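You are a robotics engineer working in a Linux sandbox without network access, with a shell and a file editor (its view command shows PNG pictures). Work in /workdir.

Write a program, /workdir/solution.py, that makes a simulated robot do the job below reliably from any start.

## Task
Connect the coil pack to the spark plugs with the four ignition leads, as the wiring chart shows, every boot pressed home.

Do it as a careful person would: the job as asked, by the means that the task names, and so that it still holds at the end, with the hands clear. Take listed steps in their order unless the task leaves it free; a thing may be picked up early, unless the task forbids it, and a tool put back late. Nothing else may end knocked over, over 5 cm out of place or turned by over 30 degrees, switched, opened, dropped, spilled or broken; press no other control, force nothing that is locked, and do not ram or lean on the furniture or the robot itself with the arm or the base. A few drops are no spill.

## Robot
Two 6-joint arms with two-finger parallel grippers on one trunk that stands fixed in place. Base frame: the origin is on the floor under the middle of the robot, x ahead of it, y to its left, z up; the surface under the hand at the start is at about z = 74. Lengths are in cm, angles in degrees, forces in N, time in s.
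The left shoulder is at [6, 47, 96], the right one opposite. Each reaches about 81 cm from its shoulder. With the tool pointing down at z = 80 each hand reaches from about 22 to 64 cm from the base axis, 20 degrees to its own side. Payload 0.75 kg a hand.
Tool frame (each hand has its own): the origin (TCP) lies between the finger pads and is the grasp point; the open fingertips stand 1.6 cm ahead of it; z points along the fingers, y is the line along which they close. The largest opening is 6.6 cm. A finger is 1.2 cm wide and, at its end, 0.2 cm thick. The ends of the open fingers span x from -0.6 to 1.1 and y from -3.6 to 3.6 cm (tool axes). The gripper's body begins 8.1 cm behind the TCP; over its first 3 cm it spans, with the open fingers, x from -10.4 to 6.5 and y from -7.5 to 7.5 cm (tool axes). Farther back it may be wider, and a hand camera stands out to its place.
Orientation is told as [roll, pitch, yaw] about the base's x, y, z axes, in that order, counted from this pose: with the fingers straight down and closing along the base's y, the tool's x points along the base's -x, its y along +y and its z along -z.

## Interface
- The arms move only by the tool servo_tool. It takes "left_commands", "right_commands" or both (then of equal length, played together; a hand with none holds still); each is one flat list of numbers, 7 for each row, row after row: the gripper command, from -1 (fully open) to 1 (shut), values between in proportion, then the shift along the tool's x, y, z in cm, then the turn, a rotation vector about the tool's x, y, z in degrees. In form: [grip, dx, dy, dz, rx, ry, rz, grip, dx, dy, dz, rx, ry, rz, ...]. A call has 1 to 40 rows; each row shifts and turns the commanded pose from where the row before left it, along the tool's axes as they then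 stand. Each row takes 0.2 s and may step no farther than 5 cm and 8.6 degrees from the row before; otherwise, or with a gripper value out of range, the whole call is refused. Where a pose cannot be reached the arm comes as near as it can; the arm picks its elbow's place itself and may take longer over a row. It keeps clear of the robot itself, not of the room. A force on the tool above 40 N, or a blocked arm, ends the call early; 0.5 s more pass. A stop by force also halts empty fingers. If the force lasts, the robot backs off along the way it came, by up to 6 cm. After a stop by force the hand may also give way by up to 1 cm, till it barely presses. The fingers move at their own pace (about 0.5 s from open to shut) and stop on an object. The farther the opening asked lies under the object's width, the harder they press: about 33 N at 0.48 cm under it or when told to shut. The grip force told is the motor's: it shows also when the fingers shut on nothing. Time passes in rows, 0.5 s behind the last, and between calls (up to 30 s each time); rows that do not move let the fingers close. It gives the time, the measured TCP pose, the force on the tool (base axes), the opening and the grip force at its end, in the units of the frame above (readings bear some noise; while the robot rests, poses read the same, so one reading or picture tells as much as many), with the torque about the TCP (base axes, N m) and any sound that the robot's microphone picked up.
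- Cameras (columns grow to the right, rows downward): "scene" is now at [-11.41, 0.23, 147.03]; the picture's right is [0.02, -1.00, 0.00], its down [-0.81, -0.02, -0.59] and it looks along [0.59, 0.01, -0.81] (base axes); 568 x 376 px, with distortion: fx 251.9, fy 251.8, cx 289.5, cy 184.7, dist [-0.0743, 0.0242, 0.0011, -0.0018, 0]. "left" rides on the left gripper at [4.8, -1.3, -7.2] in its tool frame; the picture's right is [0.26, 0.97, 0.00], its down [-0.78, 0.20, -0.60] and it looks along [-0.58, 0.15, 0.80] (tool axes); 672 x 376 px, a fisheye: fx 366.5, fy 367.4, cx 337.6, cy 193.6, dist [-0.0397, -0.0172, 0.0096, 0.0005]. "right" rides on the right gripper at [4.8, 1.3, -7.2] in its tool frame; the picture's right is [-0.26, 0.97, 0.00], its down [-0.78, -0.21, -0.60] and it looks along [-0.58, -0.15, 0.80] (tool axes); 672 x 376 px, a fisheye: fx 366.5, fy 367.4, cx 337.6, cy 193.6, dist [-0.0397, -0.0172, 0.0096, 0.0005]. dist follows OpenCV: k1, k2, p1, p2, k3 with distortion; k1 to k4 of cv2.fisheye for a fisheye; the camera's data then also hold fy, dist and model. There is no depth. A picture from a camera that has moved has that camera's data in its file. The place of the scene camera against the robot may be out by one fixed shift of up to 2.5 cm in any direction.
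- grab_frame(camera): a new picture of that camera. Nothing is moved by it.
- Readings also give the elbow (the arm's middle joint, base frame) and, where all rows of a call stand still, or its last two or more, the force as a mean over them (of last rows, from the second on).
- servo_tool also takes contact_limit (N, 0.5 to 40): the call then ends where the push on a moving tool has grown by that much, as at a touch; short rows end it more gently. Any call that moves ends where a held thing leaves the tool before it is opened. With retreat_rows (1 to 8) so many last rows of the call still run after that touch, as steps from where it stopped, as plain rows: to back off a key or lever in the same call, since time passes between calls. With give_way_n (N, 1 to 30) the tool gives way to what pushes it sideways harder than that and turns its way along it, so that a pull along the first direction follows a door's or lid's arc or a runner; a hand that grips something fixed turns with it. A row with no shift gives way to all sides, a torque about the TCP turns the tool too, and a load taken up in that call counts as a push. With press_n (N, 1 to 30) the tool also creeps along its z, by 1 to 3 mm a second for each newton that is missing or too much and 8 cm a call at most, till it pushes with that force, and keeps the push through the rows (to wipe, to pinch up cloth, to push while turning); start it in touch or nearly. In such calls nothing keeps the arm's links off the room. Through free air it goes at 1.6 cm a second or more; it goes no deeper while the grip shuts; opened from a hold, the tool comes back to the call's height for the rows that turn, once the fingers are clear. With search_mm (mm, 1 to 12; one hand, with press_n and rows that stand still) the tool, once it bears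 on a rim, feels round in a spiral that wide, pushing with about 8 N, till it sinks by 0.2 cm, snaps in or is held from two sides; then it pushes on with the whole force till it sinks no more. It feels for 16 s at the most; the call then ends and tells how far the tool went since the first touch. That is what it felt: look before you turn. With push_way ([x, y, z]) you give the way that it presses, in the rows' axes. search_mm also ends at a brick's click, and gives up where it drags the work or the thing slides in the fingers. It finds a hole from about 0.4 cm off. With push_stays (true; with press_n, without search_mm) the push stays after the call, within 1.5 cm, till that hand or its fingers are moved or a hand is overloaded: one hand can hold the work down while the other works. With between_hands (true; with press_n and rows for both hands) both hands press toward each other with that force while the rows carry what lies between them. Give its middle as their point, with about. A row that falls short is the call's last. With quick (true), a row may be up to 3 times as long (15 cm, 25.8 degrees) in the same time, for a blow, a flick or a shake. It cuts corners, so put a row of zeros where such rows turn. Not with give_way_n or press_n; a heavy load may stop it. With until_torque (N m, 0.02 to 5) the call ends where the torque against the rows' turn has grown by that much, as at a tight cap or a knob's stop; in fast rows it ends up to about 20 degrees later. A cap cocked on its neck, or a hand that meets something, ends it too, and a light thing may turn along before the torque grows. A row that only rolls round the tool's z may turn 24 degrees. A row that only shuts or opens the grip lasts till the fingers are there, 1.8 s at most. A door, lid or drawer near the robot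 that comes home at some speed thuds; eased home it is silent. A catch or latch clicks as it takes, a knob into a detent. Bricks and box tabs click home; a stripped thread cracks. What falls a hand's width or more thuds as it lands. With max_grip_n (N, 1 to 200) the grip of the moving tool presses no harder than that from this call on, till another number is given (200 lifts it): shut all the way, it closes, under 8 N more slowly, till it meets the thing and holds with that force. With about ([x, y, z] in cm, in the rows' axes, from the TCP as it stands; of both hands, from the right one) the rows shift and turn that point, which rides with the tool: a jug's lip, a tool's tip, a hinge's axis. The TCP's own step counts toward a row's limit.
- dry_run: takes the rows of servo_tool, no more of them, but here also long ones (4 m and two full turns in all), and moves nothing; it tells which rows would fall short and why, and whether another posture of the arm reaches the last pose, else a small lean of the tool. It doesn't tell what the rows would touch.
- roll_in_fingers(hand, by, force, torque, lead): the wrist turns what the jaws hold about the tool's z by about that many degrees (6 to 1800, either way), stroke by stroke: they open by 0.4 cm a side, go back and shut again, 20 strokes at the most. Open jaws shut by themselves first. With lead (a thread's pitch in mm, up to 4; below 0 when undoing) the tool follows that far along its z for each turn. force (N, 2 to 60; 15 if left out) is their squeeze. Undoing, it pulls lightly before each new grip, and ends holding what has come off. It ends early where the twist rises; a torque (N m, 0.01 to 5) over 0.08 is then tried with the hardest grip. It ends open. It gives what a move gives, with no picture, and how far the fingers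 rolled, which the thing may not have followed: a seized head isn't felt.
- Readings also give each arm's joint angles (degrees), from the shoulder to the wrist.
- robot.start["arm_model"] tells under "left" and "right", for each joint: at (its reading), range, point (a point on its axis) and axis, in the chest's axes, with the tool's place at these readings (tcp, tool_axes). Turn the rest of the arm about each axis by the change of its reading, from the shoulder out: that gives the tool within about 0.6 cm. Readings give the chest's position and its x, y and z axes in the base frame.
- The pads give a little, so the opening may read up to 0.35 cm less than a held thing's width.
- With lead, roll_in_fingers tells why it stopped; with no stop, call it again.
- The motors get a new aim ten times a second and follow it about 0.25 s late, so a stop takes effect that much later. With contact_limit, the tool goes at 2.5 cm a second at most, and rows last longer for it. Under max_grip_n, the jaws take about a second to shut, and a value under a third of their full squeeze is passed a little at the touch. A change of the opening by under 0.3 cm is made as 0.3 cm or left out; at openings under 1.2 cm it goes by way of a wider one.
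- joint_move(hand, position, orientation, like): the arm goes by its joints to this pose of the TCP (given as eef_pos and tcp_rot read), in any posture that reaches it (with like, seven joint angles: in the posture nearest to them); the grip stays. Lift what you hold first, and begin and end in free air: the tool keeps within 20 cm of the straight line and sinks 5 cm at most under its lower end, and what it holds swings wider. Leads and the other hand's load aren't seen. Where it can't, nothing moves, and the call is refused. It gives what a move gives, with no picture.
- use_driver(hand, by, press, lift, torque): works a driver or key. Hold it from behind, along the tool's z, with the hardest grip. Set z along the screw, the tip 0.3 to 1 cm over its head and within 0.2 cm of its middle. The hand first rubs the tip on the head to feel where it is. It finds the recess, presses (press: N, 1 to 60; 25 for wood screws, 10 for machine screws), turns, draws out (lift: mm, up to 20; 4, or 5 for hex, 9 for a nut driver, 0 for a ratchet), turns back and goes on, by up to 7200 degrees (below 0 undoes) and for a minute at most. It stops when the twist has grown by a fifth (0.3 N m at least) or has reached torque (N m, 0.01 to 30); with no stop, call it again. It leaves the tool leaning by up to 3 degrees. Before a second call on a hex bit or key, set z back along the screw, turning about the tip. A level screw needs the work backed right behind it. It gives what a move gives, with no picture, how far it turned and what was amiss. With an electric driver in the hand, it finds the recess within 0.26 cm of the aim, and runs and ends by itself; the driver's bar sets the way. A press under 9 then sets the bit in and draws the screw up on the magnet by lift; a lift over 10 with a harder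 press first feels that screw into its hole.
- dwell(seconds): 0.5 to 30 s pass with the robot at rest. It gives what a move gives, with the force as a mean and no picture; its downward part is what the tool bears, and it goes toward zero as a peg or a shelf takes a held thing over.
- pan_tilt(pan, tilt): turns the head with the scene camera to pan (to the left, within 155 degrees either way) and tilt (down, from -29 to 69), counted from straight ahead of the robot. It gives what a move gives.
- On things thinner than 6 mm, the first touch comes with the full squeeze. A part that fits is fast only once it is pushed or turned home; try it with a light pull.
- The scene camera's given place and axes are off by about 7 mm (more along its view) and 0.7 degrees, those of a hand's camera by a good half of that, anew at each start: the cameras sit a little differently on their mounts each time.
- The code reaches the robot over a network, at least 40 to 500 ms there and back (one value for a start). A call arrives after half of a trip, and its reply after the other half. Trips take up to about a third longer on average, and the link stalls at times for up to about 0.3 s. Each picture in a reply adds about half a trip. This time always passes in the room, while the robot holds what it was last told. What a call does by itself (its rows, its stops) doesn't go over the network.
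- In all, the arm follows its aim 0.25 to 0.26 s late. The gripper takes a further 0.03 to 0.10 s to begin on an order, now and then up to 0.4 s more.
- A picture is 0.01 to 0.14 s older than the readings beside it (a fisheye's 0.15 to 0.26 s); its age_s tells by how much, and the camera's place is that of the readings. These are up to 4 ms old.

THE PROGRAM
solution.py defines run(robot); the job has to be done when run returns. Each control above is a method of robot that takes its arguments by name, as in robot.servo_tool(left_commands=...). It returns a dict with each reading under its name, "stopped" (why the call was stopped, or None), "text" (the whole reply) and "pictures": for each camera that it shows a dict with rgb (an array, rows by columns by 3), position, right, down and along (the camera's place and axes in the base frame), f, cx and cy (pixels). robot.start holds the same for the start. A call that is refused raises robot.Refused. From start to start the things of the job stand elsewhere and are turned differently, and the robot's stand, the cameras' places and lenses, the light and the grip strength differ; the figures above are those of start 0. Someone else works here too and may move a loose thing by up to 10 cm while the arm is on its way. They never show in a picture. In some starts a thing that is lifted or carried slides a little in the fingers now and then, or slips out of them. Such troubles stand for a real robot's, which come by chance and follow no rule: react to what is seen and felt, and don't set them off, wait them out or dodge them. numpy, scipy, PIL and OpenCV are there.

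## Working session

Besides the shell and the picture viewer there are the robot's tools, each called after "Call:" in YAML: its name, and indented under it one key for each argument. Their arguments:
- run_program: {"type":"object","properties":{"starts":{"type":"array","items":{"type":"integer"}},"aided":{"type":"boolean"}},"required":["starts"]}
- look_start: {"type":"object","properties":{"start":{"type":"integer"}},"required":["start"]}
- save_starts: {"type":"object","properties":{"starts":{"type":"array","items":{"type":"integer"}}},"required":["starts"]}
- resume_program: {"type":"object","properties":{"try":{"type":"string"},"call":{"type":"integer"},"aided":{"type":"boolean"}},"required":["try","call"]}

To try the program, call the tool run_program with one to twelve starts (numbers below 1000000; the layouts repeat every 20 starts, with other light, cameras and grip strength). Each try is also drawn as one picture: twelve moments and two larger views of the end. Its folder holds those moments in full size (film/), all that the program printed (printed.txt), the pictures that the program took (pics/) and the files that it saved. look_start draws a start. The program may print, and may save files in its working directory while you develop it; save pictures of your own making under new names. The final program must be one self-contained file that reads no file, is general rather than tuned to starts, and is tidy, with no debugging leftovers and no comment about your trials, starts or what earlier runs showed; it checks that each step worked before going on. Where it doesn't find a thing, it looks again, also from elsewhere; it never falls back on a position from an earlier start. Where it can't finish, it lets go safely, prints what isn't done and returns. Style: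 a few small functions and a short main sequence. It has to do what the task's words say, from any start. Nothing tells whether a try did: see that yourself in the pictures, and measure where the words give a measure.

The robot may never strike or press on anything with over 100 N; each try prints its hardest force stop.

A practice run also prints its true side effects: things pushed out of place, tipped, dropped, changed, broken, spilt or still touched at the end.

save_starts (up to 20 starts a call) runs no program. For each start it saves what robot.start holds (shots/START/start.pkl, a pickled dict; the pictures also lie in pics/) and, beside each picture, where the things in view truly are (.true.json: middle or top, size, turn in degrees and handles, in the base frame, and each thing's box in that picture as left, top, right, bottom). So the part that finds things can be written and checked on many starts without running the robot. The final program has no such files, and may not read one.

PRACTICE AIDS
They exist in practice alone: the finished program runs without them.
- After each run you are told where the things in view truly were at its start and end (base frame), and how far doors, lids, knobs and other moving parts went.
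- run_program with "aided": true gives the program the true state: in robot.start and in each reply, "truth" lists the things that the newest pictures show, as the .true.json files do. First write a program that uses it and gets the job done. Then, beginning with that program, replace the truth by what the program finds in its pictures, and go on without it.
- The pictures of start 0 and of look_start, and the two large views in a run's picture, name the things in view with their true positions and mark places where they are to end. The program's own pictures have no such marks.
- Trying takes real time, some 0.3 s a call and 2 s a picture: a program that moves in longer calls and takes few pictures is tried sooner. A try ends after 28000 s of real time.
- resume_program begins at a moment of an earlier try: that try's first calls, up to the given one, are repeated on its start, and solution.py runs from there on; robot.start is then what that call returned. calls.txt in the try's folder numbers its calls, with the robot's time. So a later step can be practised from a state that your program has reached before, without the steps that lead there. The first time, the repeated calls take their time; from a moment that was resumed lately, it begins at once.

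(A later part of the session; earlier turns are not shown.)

```bash
cd /workdir; wc -l src/*.py; cat src/55_snag.py; cat src/60_job.py; cat src/90_main.py
```

```text
  198 src/10_geometry.py
  199 src/20_engine.py
  241 src/25_leads.py
  198 src/30_arm.py
  268 src/40_room.py
  296 src/50_hand.py
   82 src/55_snag.py
  306 src/60_job.py
   12 src/90_main.py
 1800 total


# ---------------------------------------------------------------- a cable that is caught in the chart

def upright(chart):
    return chart @ pose(spin(1, -CHART_LEAN), np.zeros(3))


def caught(cell, arm, leads):
    """Whether a cable runs into the seam between the chart's board and its foot, near this hand's corner."""
    F = upright(cell.chart)
    cables = apply(inv(F), np.vstack([lead.cable for lead in leads]))
    if box_distance(cables, [[[1.2, -CHART_HALF, 0], [8, CHART_HALF, 3]]]).min() > 0.5:
        return False
    seam = apply(F, grid((-0.4, -0.9), arm.sign * (CHART_HALF - np.arange(0, 7, 0.25)), [0.5]))
    return evidence(cell.watch([arm], seam[::4], 3, 20, 25), seam, CABLE_RADIUS, "blue").max() > -0.2


def astride(arm, F, opening, back=0.0, out=0.0, up=0.0, swing=0.0):
    """The tool pose with one fingertip on the seam and the other against the board's side, shifted as told."""
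    yaw = np.degrees(np.arcsin(1.7 / max(opening, 3.6))) + swing
    R = spin(2, -arm.sign * yaw) @ spin(1, -21) @ TOOL_DOWN
    inner = np.array([0.5 + back + 0.53 * up, arm.sign * (CHART_HALF + out - opening * R[1, 1]), 0.5 + up])
    return F @ pose(R, inner + R @ [0.5, arm.sign * opening / 2, -1.6])


def bear(arm, T):
    """Moves to a pose in touch with something that gives."""
    with suppress(Trouble):
        arm.line(T, step=0.7)
        arm.settle(np.zeros(3), T[:3, 3], T[:3, :3], 0.15, tries=3)


def straddle(cell, arm, height):
    """Sets the open fingers across the chart's corner, that high over the table."""
    F, arm.opening = upright(cell.chart), WIDEST
    cell.travel(arm, arm.solve(astride(arm, F, WIDEST, back=-4, out=1.5, up=5)))
    for out, up in ((1.2, 3), (-0.3, 3), (-0.3, height)):
        bear(arm, astride(arm, F, WIDEST, out=out, up=up))


def leave_chart(cell, arm):
    let_go(cell, arm, arm.read("width") + 1.5)
    cell.rest(arm)
    find_chart(cell)


def outward(cell, arm):
    """How far the chart stands from its first place, toward this hand's side."""
    return arm.sign * gap(cell.chart_home, cell.chart)[4]


def squeeze(arm, place, back):
    """Shuts the fingers further and lets them work for a while. Place gives the tool's pose for an opening."""
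    width = arm.read("width")
    bear(arm, place(width, back))
    with suppress(Trouble):
        arm.fingers(width - 1.2 if width > 2.4 else 0)
    arm.reading = arm.robot.dwell(seconds=4)
    return arm.read("width")


def squeeze_out(cell, arm):
    """Pinches across the chart's corner, which makes the cable creep along the seam, and rocks it out at the end.
    The chart springs inward as the cable comes out, so it is first drawn outward by the cable."""
    out = max(8 - outward(cell, arm), 0)
    place, widths = partial(astride, arm, upright(cell.chart), out=out, swing=0.5 * out), []
    straddle(cell, arm, 0)
    bear(arm, place(WIDEST))
    while len(widths) < 6 or widths[-1] < widths[-6] - 0.1:
        widths.append(squeeze(arm, place, 0.9))
    for back in (0.4, 0.9) * 4:
        if squeeze(arm, place, back) < widths[-1] - 0.3:
            break
    leave_chart(cell, arm)


def put_back(cell, arm):
    """Pushes the chart inward by its corner, to where it stood at first."""
    straddle(cell, arm, 1.5)
    bear(arm, astride(arm, upright(cell.chart_home), WIDEST, up=1.5))
    leave_chart(cell, arm)


# ---------------------------------------------------------------- the job

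ORDER = "2314"  # the hands come from the sides, so the inner wells go first
ANY_TILT = (35, 15, -5, -25, 55)
CRAMPED = 32  # the cost of a grasp from which the fingers would rub on things


def follow_cable(cell, arms, views, black, greys, others=()):
    """Traces a lead, and adds views of the place where the trace loses the cable."""
    for _ in range(2):
        lead = trace(views, black, greys, others)
        unsure = lead.cable[evidence(views, lead.cable, CABLE_RADIUS, "blue") < 0.1]
        if len(unsure) < 7:
            return lead
        targets = np.vstack([unsure[:7], unsure[3] + 4 * directions(8)])
        views[:] = cell.watch(arms, targets, 2, 24, 15, views)
    return trace(views, black, greys, others)


def survey(cell, arm, spots):
    """Finds the loose leads around these spots."""
    box = np.maximum(spots.min(0) - 10, [0, -99, TABLE]), spots.max(0) + [10, 10, 12]
    targets = np.vstack([spots, spots + 8 * unit(spots - spots.mean(0)) * [1, 1, 0]])
    views = cell.watch([arm], targets, 4, 28, 35)
    blacks = find_boots(views, BLACK, blue_cloud(views, *box))
    ends = [[black.tip, black.middle, trace(views, black, []).cable[-1]] for black in blacks]
    views = cell.watch([arm], np.vstack(ends or [targets]), 2, 22, 35, views)
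    cloud = blue_cloud(views, *box)
    greys = [grey for grey in find_boots(views, GREY, cloud, 0.4) if not cell.plugged(grey)]
    blacks = [black for black in find_boots(views, BLACK, cloud, 0.55) if not cell.plugged(black)]
    cell.loose[arm] = [follow_cable(cell, [arm], views, black, greys) for black in blacks]
    cell.mind()
    return cell.loose[arm]


def loose_leads(cell, arm):
    """A hand and the leads that it finds: this hand's beside or on the engine, or else the other's."""
    spots = spot_cables(View(cell.robot.grab_frame(camera="scene")["pictures"]["scene"]))
    aside = apply(inv(cell.engine), spots)[:, 1] * arm.sign
    on_top = apply(cell.engine, grid((-18, -10, -2, 6), (-14, -5, 5, 14), [8]))
    for hand, places in ((arm, spots[aside > 16]), (arm, on_top), (cell.other(arm), spots[aside < -16])):
        cell.rest(cell.other(hand))
        if len(places) > 4 and survey(cell, hand, places):
            return hand, cell.loose[hand]
    raise Trouble("no loose lead is in sight")


def crossings(course, other):
    """The places along a course where another lead crosses it, and how far above it that lead lies there."""
    apart = other.course() - course[:, None]
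    crossed = norm(apart[..., :2], axis=-1) < 0.3
    return np.nonzero(crossed)[0], apart[crossed, 2]


def pinned(lead, others):
    """Whether another lead lies across this one."""
    return any((crossings(lead.course(), other)[1] > -0.1).any() for other in others if other is not lead)


def pick_up(cell, grasp):
    """Takes a loose lead and lifts it. Returns it as it lay, in the tool's frame."""
    take(cell, grasp)
    leads = cell.loose[grasp.arm]
    lead = min(leads, key=lambda lead: norm(lead.course() - grasp.boot.middle, axis=-1).min())
    leads.remove(lead)
    cell.mind()
    hoist(cell, grasp.arm, grasp.held)
    return lead.moved(inv(grasp.T))


def move_lead(cell, arm, leads):
    """Takes a loose lead by whatever can be reached, and lays it out in a free lane."""
    handles = [part for lead in leads for part in (lead.black, lead.grey, *lead.pieces[0], *lead.pieces[1]) if part]
    grasp = best_grasp(cell, [arm], handles, lay_by, ANY_TILT)
    pick_up(cell, grasp)
    cell.mishaps.append(grasp.T)
    T, _ = lay_by(cell, arm, grasp.held)
    bring(cell, arm, grasp.held, shifted(T, 21 * UP), dangling(cell, grasp.held, 0))
    arm.line(T, step=1.2)
    let_go(cell, arm, 2 * grasp.held.kind.radius + 1.4)


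def shift_end(cell, grasp, onward, height, strain=None):
    """Lifts one end of a lead to a height over the table and lays it down where onward says. Returns it as it lies."""
    take(cell, grasp)
    arm, held = grasp.arm, grasp.held
    cell.mind(carried=grasp.boot)
    arm.line(shifted(arm.T, max(2.5, TABLE + height - arm.T[2, 3]) * UP), step=0.8)
    T, _ = onward(cell, arm, held)
    bring(cell, arm, held, shifted(T, 5 * UP), strain and strain(held))
    arm.line(T, step=1.2)
    let_go(cell, arm, 2 * held.kind.radius + 1.4)
    return held.moved(T)


def move_end(cell, lead):
    """Takes the free end of a plugged lead by whatever can be reached, and lays it beside the engine."""
    onward = partial(lay_by, plugged=lead.black)
    grasp = best_grasp(cell, cell.arms, [part for part in (lead.grey, *lead.pieces[1]) if part], onward, ANY_TILT)
    end = shift_end(cell, grasp, onward, 13, partial(tethered, plugged=lead.black))
    lead.grey = Boot(GREY, end.tip, end.way)


def untwist(cell, arm, leads):
    """Of two leads that each lie across the other, lifts an upper end over into the other's loop."""
    ends = []
    for lead, other in itertools.permutations(leads, 2):
        for boot, course in ((lead.black, lead.course()), (lead.grey, lead.course()[::-1])):
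            places, heights = crossings(course, other)
            if boot and len(places) and heights[places < places[0] + 8].mean() < 0:
                ends.append((places[0], boot, course[places[-1]], other.cable[[0, -1]].mean(0)))
    if not ends:
        return move_lead(cell, arm, leads)
    _, boot, pivot, mouth = min(ends, key=lambda end: end[0])
    way, reach = unit((mouth - pivot) * [1, 1, 0]), min(norm(boot.middle - pivot), norm(mouth - pivot) - 2)
    onward = partial(lay_at, middles=[np.r_[(pivot + reach * way)[:2], TABLE + 2.4]], ways=[way], rise=5)
    shift_end(cell, best_grasp(cell, [arm], [boot], onward, ANY_TILT), onward, 7)


def arch(black, grey):
    """The lead between two upright boots, as it is likely to run."""
    t = np.linspace(0, 1, CABLE_LENGTH)[:, None]
    a, b = black.at(BLACK.length), grey.at(GREY.length)
    rise = np.sqrt(max(31 ** 2 - norm(b - a) ** 2, 0))
    return Lead(black, a + (b - a) * t * t * (3 - 2 * t) + UP * 2 * t * (1 - t) * rise, grey)


def fit_black(cell, well, stuck):
    """Fetches a loose lead and plugs its black boot into the well. Leads that lie awkwardly are first laid out anew."""
    hole = cell.hole(well)
    arm, leads = loose_leads(cell, cell.arms[int(WELLS[well][1] < 0)])
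    if caught(cell, arm, leads):
        return squeeze_out(cell, arm)
    if outward(cell, arm) > 2.2 and not stuck:
        return put_back(cell, arm)
    free = [lead for lead in leads if not pinned(lead, leads)]
    if not free and not stuck:
        return untwist(cell, arm, leads)
    grasp = best_grasp(cell, [arm], [lead.black for lead in free], partial(berth, hole=hole))
    if grasp is None or stuck:
        return move_lead(cell, arm, free or leads)
    held, load = grasp.held, pick_up(cell, grasp)
    aside = load.cable[-1] - held.tip
    aside = 4.5 * unit(aside - held.way * dot(aside, held.way))
    carry(cell, arm, held, hole, dangling(cell, held, aside), held.at(3) + aside)
    cell.fitted[well] = arch(held.moved(arm.T), Boot(GREY, apply(arm.T, held.at(3) + aside), -UP))
    cell.mind(aimed_at=cell.fitted[well].black)
    plug_in(cell, arm, held, hole)
    cell.home.add(well)
    let_go(cell, arm, 2 * BLACK.radius + 0.9)


def fit_grey(cell, well, tower, stuck):
    """Takes the grey boot of the lead in this well and plugs it into the tower, or first lays it out anew."""
    lead, hole = cell.fitted[well], cell.hole(tower)
    grasp = lead.grey and best_grasp(cell, cell.arms, [lead.grey], partial(berth, hole=hole))
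    if not lead.grey and not stuck:
        raise Trouble("the short grey boot is not in sight")
    if grasp is None or (grasp.cost > CRAMPED) != stuck:
        return move_end(cell, lead)
    arm, held = grasp.arm, grasp.held
    take(cell, grasp)
    cell.mind(carried=lead.grey)
    arm.line(shifted(arm.T, 2.5 * UP), step=0.8)
    carry(cell, arm, held, hole, tethered(held, lead.black))
    cell.fitted[well] = arch(lead.black, held.moved(arm.T))
    cell.mind(aimed_at=cell.fitted[well].grey)
    plug_in(cell, arm, held, hole)
    cell.home.add(tower)
    let_go(cell, arm, 2 * GREY.radius + 0.9)


def press_again(cell, boot, name):
    """Presses home a boot that stands in its hole."""
    grasp = best_grasp(cell, cell.arms, [boot], sink=boot.tip[2] - cell.hole(name)[2] + boot.kind.depth)
    take(cell, grasp)
    press_home(grasp.arm, grasp.held, cell.hole(name))
    cell.home.add(name)
    let_go(cell, grasp.arm, 2 * boot.kind.radius + 0.9)


def in_hole(views, kind, hole):
    """The pose of a boot standing in this hole that best fits the views."""
    def prior(tips, _):
        return -2 * (norm((tips - hole)[:, :2], axis=-1) ** 2 + short(tips[:, 2] - hole[2], -kind.depth - 0.2) ** 2)

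    guesses = [Boot(kind, hole - share * kind.depth * UP, -UP) for share in (1, 0.6, 0.3)]
    return max((fit_boot(views, guess, 0.2, 3, prior) for guess in guesses), key=lambda boot: boot.score)


def check_hole(cell, views, kind, name):
    """The boot that stands in this hole, if any, and notes whether it is home. In doubt it looks from nearer."""
    hole = cell.hole(name)
    boot = in_hole(views, kind, hole)
    if boot.score < 0.33 or boot.tip[2] > hole[2] - kind.depth + 0.25:
        boot = in_hole(cell.watch(cell.arms, hole + np.outer([1, 2, 3], UP), 3, 19, 15), kind, hole)
    missing = boot.tip[2] - hole[2] + kind.depth
    present = boot.score > 0.25 and missing < kind.depth
    if present and missing < (0.4 if name in cell.home else 0.2):
        cell.home.add(name)
    else:
        cell.home.discard(name)
    return boot if present else None


def loose_end(cell, views, lead):
    """The grey boot in which the lead's cable ends, from a closer look."""
    way = unit(lead.cable[-1] - lead.cable[-3])
    targets = lead.cable[-1] + np.outer(np.arange(-1, 5), way)
    views = views + cell.watch(cell.arms, targets, 2, 19, 15)
    guesses = [Boot(GREY, lead.cable[-1] + (GREY.length + on) * way, way) for on in (-1, 0, 1)]
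    grey = max((fit_boot(views, guess, 0.4, 8) for guess in guesses), key=lambda boot: boot.score)
    return grey if grey.score > 0.3 and not cell.plugged(grey) else None


def inspect(cell):
    """Looks over the leads on the engine: how they run, and which of their boots are home."""
    if not cell.fitted:
        return
    cell.mind()
    targets = np.vstack([lead.course()[30::20 if cell.wiring[well] in cell.home else 8] for well, lead in cell.fitted.items()])
    views = cell.watch(cell.arms, targets[cell.from_things(targets) > 0], 5, 28, 15)
    traced = []
    for well in sorted(cell.fitted, key=lambda well: cell.wiring[well] not in cell.home):
        lead, black, tower = cell.fitted[well], check_hole(cell, views, BLACK, well), cell.wiring[well]
        if black is None:
            del cell.fitted[well]
            cell.home.discard(tower)
            continue
        expected = lead.grey and norm(lead.grey.tip - cell.hole(tower)) < 4
        grey = check_hole(cell, views, GREY, tower) if expected else None
        lead = cell.fitted[well] = follow_cable(cell, cell.arms, views, black, [grey] if grey else [], traced)
        traced += [lead] if lead.grey else []
        cell.mind()
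        lead.grey = grey or loose_end(cell, views, lead)
    cell.mind()
    for arm in cell.arms:
        cell.rest(arm)


def advance(cell, well, stuck):
    """Takes the next step toward the lead between this well and its tower."""
    lead, tower = cell.fitted.get(well), cell.wiring[well]
    if lead is None:
        fit_black(cell, well, stuck)
    elif well not in cell.home:
        press_again(cell, lead.black, well)
    elif lead.grey and norm(lead.grey.tip - cell.hole(tower) + 0.8 * UP) < 0.8:
        press_again(cell, lead.grey, tower)
    else:
        fit_grey(cell, well, tower, stuck)


def back_off(cell, arm):
    """Moves the hand a little, the way that frees it most."""
    q = arm.solve(shifted(arm.T, 3 * directions(60)))
    freedom = np.minimum(cell.clearances(arm, q, arm.opening), 3) @ [2, 2, 1] + np.minimum(arm.ease(q), 3)
    arm.line(arm.tool(q[freedom.argmax()]), step=1)


def withdraw(cell):
    """Puts back whatever the hands hold, lets go and brings them to rest."""
    for arm in sorted(cell.arms, key=lambda arm: arm.trail is not None):
        with suppress(Trouble):
            arm.relax()
            if arm.trail and arm.read("width") > 0.3:
                arm.retrace()
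        with suppress(Trouble):
            if arm.opening < WIDEST:
                let_go(cell, arm, max(arm.opening, arm.read("width") + 1.5))
        for _ in range(3):
            with suppress(Trouble):
                cell.rest(arm)
                break
            with suppress(Trouble):
                back_off(cell, arm)
        arm.relax()


def attempt(cell, step, *arguments):
    """Tries a step. Tells whether it worked; if not, the hands are drawn back."""
    try:
        step(cell, *arguments)
        return True
    except Trouble as trouble:
        print("Setback:", trouble)
        cell.mishaps += [arm.T for arm in cell.arms if arm.opening < WIDEST]
        withdraw(cell)
        return False


def undone(cell):
    return [well for well in ORDER if not {well, cell.wiring[well]} <= cell.home]


def connect(cell):
    """Works at one well after the other, looking after each step. A well that gives trouble waits till later."""
    steps, idle = dict.fromkeys(ORDER, 0), dict.fromkeys(ORDER, 0)
    while undone(cell) and sum(steps.values()) < 48:
        well, before = min(undone(cell), key=lambda well: steps[well] // 10), set(cell.home)
        attempt(cell, advance, well, idle[well] % 4 == 3)
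        any(attempt(cell, inspect) for _ in range(3))
        steps[well] += 1
        idle[well] = 0 if cell.home - before else idle[well] + 1


def run(robot):
    cell = Cell(robot)
    for step in (find_engine, calibrate_arms, find_chart):
        if not any(attempt(cell, step) for _ in range(3)):
            print("Not done: no lead is connected.")
            return
    connect(cell)
    withdraw(cell)
    for well in undone(cell):
        print(f"Not done: the lead from tower {cell.wiring[well]} to plug {well}.")
```

```bash
cd /workdir; diff old/src6/55_snag.py src/55_snag.py; cat src/50_hand.py
```

```text
19c19
< def astride(arm, F, opening, back=0.0, out=0.0, up=0.0):
---
> def astride(arm, F, opening, back=0.0, out=0.0, up=0.0, swing=0.0):
21,23c21,23
<     yaw = np.degrees(np.arcsin(1.7 / max(opening, 3.6)))
<     R = spin(2, -arm.sign * yaw) @ spin(1, -31) @ TOOL_DOWN
<     inner = np.array([0.5 + back + 0.53 * up, arm.sign * (CHART_HALF + out - opening * R[1, 1]), 0.85 + up])
---
>     yaw = np.degrees(np.arcsin(1.7 / max(opening, 3.6))) + swing
>     R = spin(2, -arm.sign * yaw) @ spin(1, -21) @ TOOL_DOWN
>     inner = np.array([0.5 + back + 0.53 * up, arm.sign * (CHART_HALF + out - opening * R[1, 1]), 0.5 + up])
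27,28c27,28
< def bear(arm, T, seconds=0):
<     """Moves to a pose in touch with something that gives, and stays there."""
---
> def bear(arm, T):
>     """Moves to a pose in touch with something that gives."""
32,33d31
<     if seconds:
<         arm.reading = arm.robot.dwell(seconds=seconds)
36,37c34,35
< def straddle(cell, arm):
<     """Sets the open fingers across the chart's corner, a little above the seam."""
---
> def straddle(cell, arm, height):
>     """Sets the open fingers across the chart's corner, that high over the table."""
39,41c37,45
<     cell.travel(arm, arm.solve(astride(arm, F, WIDEST, back=-4, out=1.5, up=4)))
<     for out in (1.2, -0.2):
<         bear(arm, astride(arm, F, WIDEST, out=out, up=1.5))
---
>     cell.travel(arm, arm.solve(astride(arm, F, WIDEST, back=-4, out=1.5, up=5)))
>     for out, up in ((1.2, 3), (-0.3, 3), (-0.3, height)):
>         bear(arm, astride(arm, F, WIDEST, out=out, up=up))
> 
> 
> def leave_chart(cell, arm):
>     let_go(cell, arm, arm.read("width") + 1.5)
>     cell.rest(arm)
>     find_chart(cell)
48a53,62
> def squeeze(arm, place, back):
>     """Shuts the fingers further and lets them work for a while. Place gives the tool's pose for an opening."""
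>     width = arm.read("width")
>     bear(arm, place(width, back))
>     with suppress(Trouble):
>         arm.fingers(width - 1.2 if width > 2.4 else 0)
>     arm.reading = arm.robot.dwell(seconds=4)
>     return arm.read("width")
> 
> 
50,61c64,73
<     """Pinches across the chart's corner, which works the cable along the seam and out of it.
<     The chart springs inward as the cable comes out, so it is first drawn outward."""
<     F, out = upright(cell.chart), max(8 - outward(cell, arm), 0)
<     straddle(cell, arm)
<     for shift in np.linspace(-0.2, out, 4):
<         bear(arm, astride(arm, F, WIDEST, out=shift))
<     for _ in range(25):
<         before = arm.read("width")
<         with suppress(Trouble):
<             arm.fingers(before - 1.2 if before > 2.4 else 0)
<         bear(arm, astride(arm, F, arm.read("width"), out=out), 3)
<         if arm.read("width") > before - 0.03:
---
>     """Pinches across the chart's corner, which makes the cable creep along the seam, and rocks it out at the end.
>     The chart springs inward as the cable comes out, so it is first drawn outward by the cable."""
>     out = max(8 - outward(cell, arm), 0)
>     place, widths = partial(astride, arm, upright(cell.chart), out=out, swing=0.5 * out), []
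>     straddle(cell, arm, 0)
>     bear(arm, place(WIDEST))
>     while len(widths) < 6 or widths[-1] < widths[-6] - 0.1:
>         widths.append(squeeze(arm, place, 0.9))
>     for back in (0.4, 0.9) * 4:
>         if squeeze(arm, place, back) < widths[-1] - 0.3:
63,67c75
<     for back in (0, -0.5) * 3:
<         bear(arm, astride(arm, F, arm.read("width"), back, out), 8)
<     let_go(cell, arm, arm.read("width") + 1.5)
<     cell.rest(arm)
<     find_chart(cell)
---
>     leave_chart(cell, arm)
72c80
<     straddle(cell, arm)
---
>     straddle(cell, arm, 1.5)
74,77c82
<     arm.line(shifted(arm.T, 1.2 * arm.sign * cell.chart_home[:3, 1]), step=0.7)
<     let_go(cell, arm, WIDEST)
<     cell.rest(arm)
<     find_chart(cell)
---
>     leave_chart(cell, arm)


# ---------------------------------------------------------------- taking, carrying and plugging in a boot

def pinched(kind, tilt, depth):
    """A boot in the tool frame, held that deep with the fingers tilted toward its tip."""
    way = spin(1, -tilt)[:, 0]
    return Boot(kind, np.array([0.35, 0, depth]) + kind.grip * way, way)


def placements(held, tip, way, step=5):
    """All the tool poses that give the held boot this tip and way."""
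    def frame(axis):
        across = np.linalg.svd(axis[None])[2][1]
        return np.column_stack([axis, across, np.cross(axis, across)])

    R = frame(way) @ spin(0, np.arange(0, 360, step)) @ frame(held.way).T
    return pose(R, tip - R @ held.tip)


def backed(T, by):
    return T @ pose(np.eye(3), [0, 0, -by])


def lead_in(T):
    """The pose from which a hand comes in to hover at the pose T."""
    return shifted(T, 1.5 * UP - 6 * unit(T[..., :3, 2] * [1, 1, 0]))


def awkwardness(cell, arm, stages):
    """A cost for each of the candidates that pass through these stages (poses, opening); infinite if one cannot."""
    postures = [arm.solve(T) for T, _ in stages]
    ease = np.min([arm.ease(q) for q in postures], 0)
    cost, able = np.full(len(ease), np.inf), ease > 0
    if not able.any():
        return cost
    clear = np.min([cell.clearances(arm, q[able], opening) for q, (_, opening) in zip(postures, stages)], 0)
    faults = short(clear, [0.05, 1.6, 1.0]) ** 2 @ [30, 2, 3] + short(ease[able], 13) ** 2 / 30
    faults += 0.5 * short(150, np.abs(postures[0][able, 3] + postures[0][able, 5]))  # unwinding would wrap the cable
    for mishap in cell.mishaps:
        off = inv(mishap) @ stages[0][0][able]
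        faults += 4 * (norm(off[:, :3, 3], axis=-1) < 9) * np.exp(-(norm(turn_of(off[:, :3, :3]), axis=-1) / 18) ** 2)
    cost[able] = np.where((clear > [-0.15, 0.5, -1]).all(-1), faults + 30 * short(clear[:, 2], 0.1), np.inf)
    return cost


def berth(cell, arm, held, hole, hanging=None):
    """The best tool pose with the held boot home in the hole, and its cost. What hangs beside it must find a footing."""
    T = placements(held, hole - held.kind.depth * UP, -UP)
    shut, loose = 2 * held.kind.radius, 2 * held.kind.radius + 0.9
    bowed, hover = T @ nudge([0, -3, 0, 0, 0, 0]), shifted(T, (held.kind.depth + 2.5) * UP)
    stages = [(T, loose), (bowed, loose), (backed(T, 6), loose), (hover, shut), (lead_in(hover), shut)]
    cost = awkwardness(cell, arm, stages) + 0.5 * (1 - T[:, :3, 2] @ arm.T[:3, 2])
    if hanging is not None:
        foot = apply(inv(cell.engine) @ T, hanging)[:, :2]
        from_wells = np.min([norm(foot - well[:2], axis=-1) for well in WELLS.values()], 0)
        crowded = short(cell.from_leads(apply(T, hanging) + 4 * UP, 7), 5.5)
        cost += np.minimum((short([4, 12.5], np.abs(foot)) ** 2).sum(-1) + short(from_wells, 3) ** 2 + crowded ** 2, 10)
    return T[cost.argmin()], cost.min()


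def lay_at(cell, arm, held, middles, ways, rise, costs=0):
    """The best tool pose that lays what is held in one of these places, coming from above, and its cost."""
    T = np.array([placements(held, middle + held.kind.grip * way, way, 10) for middle, way in zip(middles, ways)])
    cost = (10 * T[..., 2, 1] ** 2 + np.reshape(costs, (-1, 1))).ravel()
    T, loose = T.reshape(-1, 4, 4), 2 * held.kind.radius + 0.9
    cost += awkwardness(cell, arm, [(T, loose), (shifted(T, rise * UP), loose)])
    return T[cost.argmin()], cost.min()


def lay_by(cell, arm, held, plugged=None):
    """The best tool pose that lays what is held in a free lane on the table, and its cost.
    If the lead's other end is a plugged boot, the lane lies within the cable's reach."""
    if plugged is None:
        x, y, heading = grid((33, 37), np.arange(24, 49, 4) * arm.sign, (165, 180, 195)).T
    else:
        heading = np.arange(100, 161, 15) * arm.sign
        x, y, _ = (plugged.tip + 19 * spin(2, heading)[..., 0]).T
    middles, ways = np.column_stack([x, y, np.full(len(x), TABLE + 1.8)]), spin(2, heading)[..., 0]
    lanes = middles[:, None] - ways[:, None] * np.linspace(-7, 2 if plugged else 22, 8)[:, None] + 2 * UP
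    crowded = (short(np.minimum(cell.from_things(lanes), cell.from_leads(lanes, 10)), 9) ** 2).mean(-1)
    freest = np.argsort(crowded)[:4]
    return lay_at(cell, arm, held, middles[freest], ways[freest], 5 if plugged else 21, 0.3 * crowded[freest])


def approach(T, boot):
    """The way from a grasp back to where the hand comes from."""
    z = T[..., :3, 2]
    return unit(0.6 * UP - unit(z - boot.way * dot(z, boot.way)))


@dataclass(eq=False)
class Grasp:
    arm: Arm
    boot: Boot
    T: np.ndarray
    held: Boot
    cost: float


def plan_grasp(cell, arm, boot, tilts, onward, sink):
    """The grasp of a boot that best suits its place, a push down by sink, and the pose that onward finds for it."""
    kind, best = boot.kind, Grasp(arm, boot, None, None, np.inf)
    for tilt, depth in itertools.product(tilts or kind.tilts, (0.7, 1.2)):
        held = pinched(kind, tilt, depth)
        T = placements(held, boot.tip, boot.way)
        shifts = [k * approach(T, boot) for k in (0, 1.5, 3.5, 6)] + [-sink * UP] * (sink > 0)
        cell.mind(aimed_at=boot)
        cost = awkwardness(cell, arm, [(shifted(T, shift), 2 * kind.radius + 1.4) for shift in shifts])
        cost += kind.cost + 0.02 * abs(tilt - kind.tilts[0]) + 3 * (depth - 0.7) + 3 * T[:, 2, 1] ** 2
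        if cost.min() < best.cost:
            cell.mind(carried=boot)
            total = cost.min() + (onward(cell, arm, held)[1] if onward else 0)
            best = min(best, Grasp(arm, boot, T[cost.argmin()], held, total), key=lambda grasp: grasp.cost)
    cell.mind()
    return best


def best_grasp(cell, arms, boots, onward=None, tilts=None, sink=0):
    """The best grasp of any of the boots by any of the arms; None if there is none."""
    options = [plan_grasp(cell, arm, boot, tilts, onward, sink) for arm in arms for boot in boots]
    return min((grasp for grasp in options if np.isfinite(grasp.cost)), key=lambda grasp: grasp.cost, default=None)


def look_again(cell, arm, boot):
    """How far the boot is from where it was thought to be, as the hand finds it from close by."""
    view = cell.look(arm, anchor=False)
    ray = unit(boot.middle - view.eye)

    def prior(tips, ways):
        return -0.3 * ((tips - boot.kind.grip * ways - boot.middle) @ ray) ** 2 - 8 * ((ways - boot.way) @ ray) ** 2

    found = fit_boot([view, view], boot, 0.35, 5, prior)
    shift = found.middle - boot.middle
    if boot.kind is PIECE:
        shift -= found.way * dot(shift, found.way)
    if found.score < 0.4 or norm(shift) > 1.2:
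        raise Trouble(f"the {boot.kind.name} is not seen where it was")
    return shift


def take(cell, grasp):
    """Closes the fingers on the boot."""
    if grasp is None:
        raise Trouble("no hand can get at the lead")
    arm, boot, kind = grasp.arm, grasp.boot, grasp.boot.kind
    back = approach(grasp.T, boot)
    arm.opening = 2 * kind.radius + 1.4
    cell.rest(cell.other(arm))
    cell.travel(arm, arm.solve(shifted(grasp.T, 6 * back)))
    shift = look_again(cell, arm, boot)
    T = shifted(grasp.T, shift - UP * min(shift[2], 0) * (abs(boot.way[2]) < 0.5))
    arm.line(shifted(T, 2.5 * back), step=1.5)
    arm.settle(np.zeros(3), T[:3, 3] + 2.2 * back, T[:3, :3], 0.4)
    arm.line(shifted(T, 0.8 * back), step=0.8)
    arm.settle(np.zeros(3), T[:3, 3] + 0.6 * back, T[:3, :3], 0.2, tries=4)
    arm.settle(np.zeros(3), T[:3, 3], T[:3, :3], 0.13, tries=5)
    arm.fingers(0)
    check_grip(arm, kind)
    arm.trail, arm.snapped = [arm.q], False


def check_grip(arm, kind):
    if not 1.2 * kind.radius - 0.2 < arm.read("width") < 2 * kind.radius + 0.3:
        raise Trouble(f"the {arm.side} hand does not hold the {kind.name} properly")


def let_go(cell, arm, opening):
    """Opens the fingers and draws the hand back."""
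    arm.relax()
    arm.fingers(opening)
    arm.trail = None
    T = arm.T
    ways = unit(-T[:3, 2] + np.outer([0.15, 0.6, 2], UP))
    paths = [arm.solve(shifted(T, np.outer(np.arange(1, 8, 1.3), way))) for way in ways]
    merits = [min(arm.ease(q).min(), -2) + min(cell.clearances(arm, q[2:], opening)[:, :2].min(), 0.5) for q in paths]
    arm.follow(paths[np.argmax(merits)], contact_limit=33)


def hoist(cell, arm, held):
    """Lifts a loose lead till it hangs free."""
    T = arm.T
    dip, inward = np.cross(T[:3, :3] @ held.way, -UP), unit((arm.shoulder - T[:3, 3]) * [1, 1, 0])
    moves = [(angle * dip, rise * UP + k * inward) for angle, rise in ((15, 25), (35, 23), (0, 27), (25, 15))
             for k in (0, 4, 8)]
    stages = [np.array([pose(turn(share * r) @ T[:3, :3], T[:3, 3] + share * shift) for r, shift in moves])
              for share in (0.4, 0.7, 1)]
    cost = awkwardness(cell, arm, [(stage, 2 * held.kind.radius) for stage in stages]) + 0.3 * np.arange(len(moves))
    arm.line(stages[-1][cost.argmin()], step=1.5)
    check_grip(arm, held.kind)


def dangling(cell, held, aside):
    """A cost for the tool poses in which a lead that hangs from the held boot would drag on something."""
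    def strain(T):
        bend = apply(T, held.at(held.kind.length + 11) + aside)
        tail = bend[..., None, :] - np.outer(np.arange(0, 25, 4), UP)
        return (short(np.minimum(cell.from_room(tail), cell.from_leads(tail)), 2.5) ** 2).sum(-1)
    return strain


def tethered(held, plugged):
    """A cost for the tool poses that stretch a plugged lead, or lift its end so high that it may hook other cables."""
    def strain(T):
        tip = apply(T, held.tip)
        return short(25, norm(tip - plugged.middle, axis=-1)) ** 2 + short(TABLE + 14, tip[..., 2]) ** 2
    return strain


def bring(cell, arm, held, T, strain):
    """Moves what is held to a tool pose."""
    load = np.vstack([held.points()[::2], held.at(held.kind.length + np.arange(1, 5))])
    cell.travel(arm, arm.solve(T), load=load, strain=strain)
    check_grip(arm, held.kind)


def carry(cell, arm, held, hole, strain=None, hanging=None):
    """Brings the held boot upright over the hole, fingers first."""
    T, cost = berth(cell, arm, held, hole, hanging)
    if np.isinf(cost):
        raise Trouble(f"the {arm.side} hand has no room to plug in the {held.kind.name}")
    T = shifted(T, (held.kind.depth + 2.5) * UP)
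    bring(cell, arm, held, lead_in(T), strain)
    arm.line(T, step=1.2)


def measure(cell, arm, held, hole):
    """The boot's pose in the fingers, as seen by this hand and from two sides by the other."""
    guess, y = held.moved(arm.T), arm.T[:3, 1]
    guess.squash = np.eye(3) - np.outer(y, y) * short(arm.read("width") / (2 * held.kind.radius - 0.15), 1)
    targets = np.vstack([guess.at(np.linspace(0, held.kind.depth + 0.3, 4)), hole + 0.5 * UP])
    views = cell.watch([cell.other(arm)], targets, 2, 21, 12, [cell.look(arm)])
    found = max((fit_boot(views, guess, *doubt) for doubt in ((0.15, 3), (0.5, 12))), key=lambda boot: boot.score)
    return found.moved(inv(arm.T))


def lean(arm, held):
    """The rotation vector that stands the held boot on its tip."""
    return np.degrees(np.cross(arm.T[:3, :3] @ held.way, -UP))


def sunk(arm, held, hole):
    return (hole - apply(arm.T, held.tip))[2]


def enter(arm, held, hole):
    """Lowers the tip into the hole in small steps. Tells whether it went in."""
    R, stalls = turn(lean(arm, held)) @ arm.T[:3, :3], 0
    arm.settle(held.tip, hole + 0.35 * UP, R, 0.08)
    for _ in range(14):
        off = apply(arm.T, held.tip) - hole
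        step = 0.45 if off[2] < -0.4 else 0.22 if norm(off[:2]) < 0.1 or off[2] < -0.2 else 0
        arm.correct(held.tip, hole + (off[2] - step) * UP, R)
        depth = sunk(arm, held, hole)
        stalls = stalls + 1 if step and depth + off[2] < 0.06 and depth > -0.2 else 0
        if stalls == 2 or depth > min(0.55 * held.kind.depth, 1.6):
            break
    arm.press(7, arm.aim[:3, :3], circle=0.2)
    return sunk(arm, held, hole) > 0.45


def press_home(arm, held, hole):
    """Presses harder and harder till the boot snaps in."""
    if held.kind is BLACK:
        arm.trail = None  # it stands in its well by itself, so there is no need to take it back
    R = arm.read_pose()[:3, :3]
    for force in (13, 17, 20, 23, 26, 28, 30):
        if arm.snapped or sunk(arm, held, hole) > held.kind.depth + 0.6:
            break
        arm.press(force, R, twist=4)
    if not arm.snapped and sunk(arm, held, hole) < held.kind.depth - 0.1:
        raise Trouble(f"the {held.kind.name} does not snap in")
    arm.press(13, R, twist=1)


def plug_in(cell, arm, held, hole):
    """Lines up the held boot, which hovers over the hole, and presses it home."""
    for _ in range(6):
        found = measure(cell, arm, held, hole)
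        if found.score < 0.3:
            continue
        surprise, held = norm(found.tip - held.tip) + 8 * norm(found.way - held.way), found
        R = turn(lean(arm, held)) @ arm.T[:3, :3]
        home = arm.solve(pose(R, hole - held.kind.depth * UP - R @ held.tip))
        if arm.ease(home) < -3 or cell.clearances(arm, home[None], 2 * held.kind.radius)[0, 1] < 0.2:
            carry(cell, arm, held, hole)
            continue
        arm.line(pose(R, hole + 1.3 * UP - R @ held.tip), step=0.8)
        check_grip(arm, held.kind)
        if surprise > 1.1:
            continue
        if enter(arm, held, hole):
            return press_home(arm, held, hole)
        arm.relax()
        arm.line(shifted(arm.T, 2 * UP), step=0.8)
    raise Trouble(f"the {held.kind.name} does not go into its hole")
```

```bash
cd /workdir; cat src/30_arm.py; cat dev/part.sh; cat dev/build.sh; cat tmp/bears.py; cat tmp/sh.py
```

```text
# ---------------------------------------------------------------- the arms

FLANGE = np.array([[0.0, 0.0, 1.0], [0.0, 1.0, 0.0], [-1.0, 0.0, 0.0]])
MID_POSTURE = np.array([55.0, 25.0, 80.0, 0.0, 70.0, 20.0])
ERROR_DOUBT = np.r_[1.2, 1.0, 1.2, 3.0, 2.0, 3.0, [0.3] * 6, [0.4] * 3, [0.35] * 3]
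SAG = np.array([0.0, -0.6, -0.2, 0.0, 0.0, 0.0])  # the lead that a joint needs against gravity
FRICTION = np.array([0.25, 0.55, 0.45, 0.25, 0.2, 0.3])  # and against its friction
WIDEST = 6.6
HAND_BOXES = np.array([[[-2.3, -7.7, -10], [2.3, 7.7, -7.5]], [[2.3, -2.5, -9.5], [6.5, 2.5, -7.2]],
                       [[-10.4, -3, -13.5], [0, 3, -10]], [[-3.5, -3.5, -22], [3.5, 3.5, -10]]])
HAND_POINTS = np.vstack([grid(*map(np.linspace, low, high, np.int_((high - low) / 3.2) + 2)) for low, high in HAND_BOXES])
FINGER = np.array([[1.6, -0.5, 1.1, 0.25], [0, -0.9, 1.5, 0.9], [-1.5, -1.4, 1.9, 1.6], [-3, -2, 2.4, 2.3],
                   [-5.3, -2.7, 3.1, 2.8]])  # sections: z, from x, to x, thickness


def finger_sections(z):
    return [np.interp(-z, -FINGER[:, 0], FINGER[:, k]) for k in (1, 2, 3)]


def finger_points(opening):
    """Points along the edges of both fingers, in the tool frame."""
    z = np.array([1.6, 0.8, 0, -1, -2, -3.2, -4.5, -6])
    x0, x1, thick = finger_sections(z)
    return np.vstack([np.column_stack([x, side * (opening / 2 + out * thick), z])
                      for side in (-1, 1) for x in (x0, x1) for out in (0, 1)])


def finger_boxes(opening, slices):
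    """Both fingers as stacks of boxes in the tool frame."""
    z = 1.6 - 9.1 * np.linspace(0, 1, slices + 1) ** 1.5
    x0, x1, thick = finger_sections((z[1:] + z[:-1]) / 2)
    inner = np.full(slices, opening / 2)
    return np.vstack([np.transpose([[x0, y0, z[1:]], [x1, y1, z[:-1]]], (2, 0, 1))
                      for y0, y1 in ((inner, inner + thick), (-inner - thick, -inner))])


def hand_boxes(opening):
    """The hand as boxes in the tool frame, with the gap between its fingers filled."""
    one, other = np.split(finger_boxes(opening, 5), 2)
    return np.vstack([HAND_BOXES, np.stack([other[:, 0], one[:, 1]], 1)])


class Arm:
    """One arm. Its poses and joint angles q are the true ones: readings corrected by the calibration."""

    def __init__(self, robot, side):
        model = robot.start["arm_model"][side]
        points = np.array(model["point"])
        upper = points[3] - points[1]
        self.robot, self.side, self.sign = robot, side, 1 if side == "left" else -1
        self.mirror = np.array([-self.sign, 1, 1, -self.sign, 1, -self.sign])
        self.shoulder = points[1] + robot.start["chest position"]
        self.lengths = norm(upper), norm(points[5] - points[3]), norm(model["tcp"] - points[5])
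        self.bend = np.degrees(np.arctan2(norm(upper[:2]), upper[2])) * np.sign(upper[0]) - model["at"][1]
        self.limits = np.delete(model["range"], 2, 0) + np.array([7, -7])
        self.errors = np.zeros(18)  # joint offsets, joint slopes, the camera's turn and shift on its mount
        self.reading, self.opening, self.snapped = robot.start, WIDEST, False
        self.aim = self.read_pose()
        self.field = View(robot.start["pictures"][side])  # the camera's field of view, in the tool frame
        self.field.T = self.mount = inv(self.aim) @ self.field.T
        self.field.block(np.eye(4), finger_boxes(WIDEST - 0.3, 20))
        self.trail = None  # the postures since the thing in the fingers was picked up

    def chain(self, q):
        """The elbow, the wrist and the tool's pose."""
        a = np.moveaxis(q * self.mirror, -1, 0)
        base = spin(2, a[0])
        elbow = self.shoulder + (base @ spin(1, a[1] + self.bend - 90))[..., 0] * self.lengths[0]
        fore = base @ spin(1, a[1] + a[2] - 90)
        wrist = elbow + fore[..., 0] * self.lengths[1]
        hand = fore @ spin(0, a[3]) @ spin(1, a[4]) @ spin(0, a[5])
        return elbow, wrist, pose(hand @ FLANGE, wrist + hand[..., 0] * self.lengths[2])

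    def tool(self, q):
        return self.chain(q)[2]

    def solve(self, T):
        """The joint angles for a pose, with the elbow up and the wrist bent forward; a stretched arm if too far."""
        upper, fore, hand = self.lengths
        x, y, z = np.moveaxis(apply(T, [0, 0, -hand]) - self.shoulder, -1, 0)
        fold = np.arccos(np.clip((x * x + y * y + z * z - upper ** 2 - fore ** 2) / (2 * upper * fore), -1, 1))
        lean = np.arctan2(np.hypot(x, y), z) - np.arctan2(fore * np.sin(fold), upper + fore * np.cos(fold))
        swing, lean, fold = np.degrees([np.arctan2(y, x), lean, fold])
        M = transposed(spin(2, swing) @ spin(1, lean + fold - 90)) @ T[..., :3, :3] @ FLANGE.T
        M = np.moveaxis(M, (-2, -1), (0, 1))
        wrist = np.arctan2(M[1, 0], -M[2, 0]), np.arccos(np.clip(M[0, 0], -1, 1)), np.arctan2(M[0, 1], M[0, 2])
        return np.stack([swing, lean - self.bend, fold + self.bend, *np.degrees(wrist)], -1) * self.mirror

    def ease(self, q):
        """How many degrees the joints are from their limits and from a stretched elbow or wrist."""
        inside = np.minimum(q - self.limits[:, 0], self.limits[:, 1] - q).min(-1)
        return np.minimum.reduce([inside, q[..., 2] - 27, q[..., 4] - 12, 150 - q[..., 2]])

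    def slip(self, q, errors=None):
        """What the true joint angles have beyond their readings."""
        errors = self.errors if errors is None else errors
        return errors[:6] + errors[6:12] * np.radians(q - MID_POSTURE)

    def camera(self, q_read, errors=None):
        errors = self.errors if errors is None else errors
        return self.tool(q_read + self.slip(q_read, errors)) @ self.mount @ nudge(errors[12:])

    def read(self, name):
        return self.reading[f"{self.side}_{name}"]

    def read_pose(self):
        R = Rotation.from_euler("xyz", self.read("tcp_rot"), degrees=True).as_matrix()
        return pose(R @ TOOL_DOWN, self.read("eef_pos"))

    @property
    def q(self):
        q = self.solve(self.read_pose())
        return q + self.slip(q)

    @property
    def T(self):
        return self.tool(self.q)

    def relax(self):
        """Commands the pose that just keeps the arm where it is, which ends any push."""
        self.aim = self.tool(self.solve(self.read_pose()) + SAG)
        angles = Rotation.from_matrix(self.aim[:3, :3] @ TOOL_DOWN).as_euler("xyz", degrees=True)
        with suppress(self.robot.Refused):
            self.reading = self.robot.joint_move(hand=self.side, position=self.aim[:3, 3].tolist(),
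                                                 orientation=angles.tolist(), like=self.read("joint angles"))

    def send(self, poses, **options):
        """Plays commanded poses, one a row."""
        rows = []
        for B in poses:
            d = gap(self.aim, B)
            n = int(max(1, np.ceil(norm(d[:3]) / 8.4), np.ceil(norm(d[3:]) / 4.8)))
            start = self.aim
            for k in range(1, n + 1):
                step = gap(self.aim, start @ nudge(d * k / n))
                rows.append([1 - 2 * self.opening / WIDEST, *step[3:], *step[:3]])
                self.aim = start @ nudge(d * k / n)
        for i in range(0, len(rows), 40):
            commands = {self.side + "_commands": np.ravel(rows[i:i + 40]).tolist()}
            self.reading = self.robot.servo_tool(**commands, **options)
            self.snapped |= "snap" in str(self.reading.get("heard"))
            stopped = self.reading["stopped"] or "out of reach" in self.reading["text"] and "out of reach"
            if stopped:
                self.relax()
                raise Trouble(f"the {self.side} arm was stopped ({stopped})")

    def follow(self, path, **options):
        """Runs through true joint angles, leading each joint by what it trails."""
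        if self.trail:
            self.trail += list(path)
        lead = SAG + FRICTION * np.tanh(np.diff([self.q, *path], axis=0) / 0.15)
        self.send(self.tool(path - self.slip(path - self.slip(path)) + lead), **options)

    def line(self, T, step=2.0, **options):
        self.follow(self.solve(between(self.T, T, step)), **options)

    def retrace(self):
        """Goes back the way it came since it picked something up."""
        trail, self.trail = np.array(self.trail), None
        self.follow(trail[np.abs(trail - self.q).max(1).argmin()::-1])

    def fingers(self, opening):
        self.opening = min(opening, WIDEST)
        self.send([self.aim] * 2)

    def correct(self, point, goal, R, fine=0.03):
        """One command that takes a point of the tool frame to the goal, with a lead against the joints' friction."""
        q, read, ordered = self.q, self.solve(self.read_pose()), self.solve(self.aim)
        need = self.solve(pose(R, goal - R @ point)) - q
        need[3:] *= np.abs(need[3:]) > 0.4
        need[:3] = 0
        here = apply(self.tool(q + need), point)
        J = (apply(self.tool(q + need + np.eye(6)[:3]), point) - here).T
        need[:3] = np.linalg.solve(J, goal - here)
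        least = SAG + 0.6 * FRICTION * np.sign(need)
        lead = np.where(need > 0, np.maximum(ordered - read, least), np.minimum(ordered - read, least))
        lead = np.clip(lead, SAG - 3 * FRICTION, SAG + 3 * FRICTION)
        moves = np.abs(need) * np.r_[norm(J, axis=0), 1, 1, 1] > fine
        self.send([self.tool(np.where(moves, read + need + lead, ordered))])

    def settle(self, point, goal, R, within, tries=8):
        """Works a point of the tool frame onto the goal. Returns how far off it stays."""
        for _ in range(tries):
            if norm(goal - apply(self.T, point)) < within:
                break
            self.correct(point, goal, R, within / 2)
        return norm(goal - apply(self.T, point))

    def press(self, force, R, twist=0.0, circle=0.0):
        """Pushes straight down at the orientation R, twisting to and fro or circling, which frees what would jam."""
        phases = np.r_[0, 0, 0, np.arange(45, 721, 45), 0, 0]
        places = self.aim[:3, 3] + circle * spin(2, phases)[..., 0] * (phases > 0)[:, None]
        with suppress(Trouble):
            self.send(pose(spin(2, twist * np.sin(np.radians(phases))) @ R, places),
                      press_n=force, push_way=(-UP @ self.aim[:3, :3]).tolist(), give_way_n=1)
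        self.aim = self.read_pose()
cd /workdir; (echo "RUN,CALL,WELL,STEPS=$1"; cat dev/part.py) > dev/_p.py; sh dev/build.sh _p
cd /workdir; cat src/[1-9]*.py dev/spy.py dev/hooks.py dev/$1.py > solution.py; cd tmp; python -c "exec(open('../solution.py').read())"
import re,sys,glob
k=0
for l in open(glob.glob('/workdir/runs/'+sys.argv[1]+'*/notes.txt')[0]):
    m=re.search(r'bear .*\] ([\d.]+) \[\(\[([-\d.]+), ([-\d.]+), [-\d.]+\], ([-\d.]+)',l)
    if m: print(f"{k}:{m[1]}({m[2]},{m[3]},{float(m[4]):.0f})",end=' ');k+=1
    elif re.search('CAUGHT|STEP|PRINT|wiring|END|CRASH|CAP',l): print('\n'+l[:150].strip())
import cv2,numpy as np,sys,glob
im=cv2.imread(glob.glob('/workdir/runs/'+sys.argv[1]+'*/sheet.png')[0])
t=[im[r*230:(r+1)*230,c*370:(c+1)*370] for r in range(im.shape[0]//230) for c in range(4)]
ims=[]
for i in eval(sys.argv[2]):
    if i<len(t): a=t[i].copy();cv2.putText(a,str(i),(5,20),0,.7,(0,0,255),2);ims.append(a)
ims+=[ims[0]*0]*(-len(ims)%4)
cv2.imwrite('/workdir/tmp/a.png',np.vstack([np.hstack(ims[i:i+4]) for i in range(0,len(ims),4)]))
```

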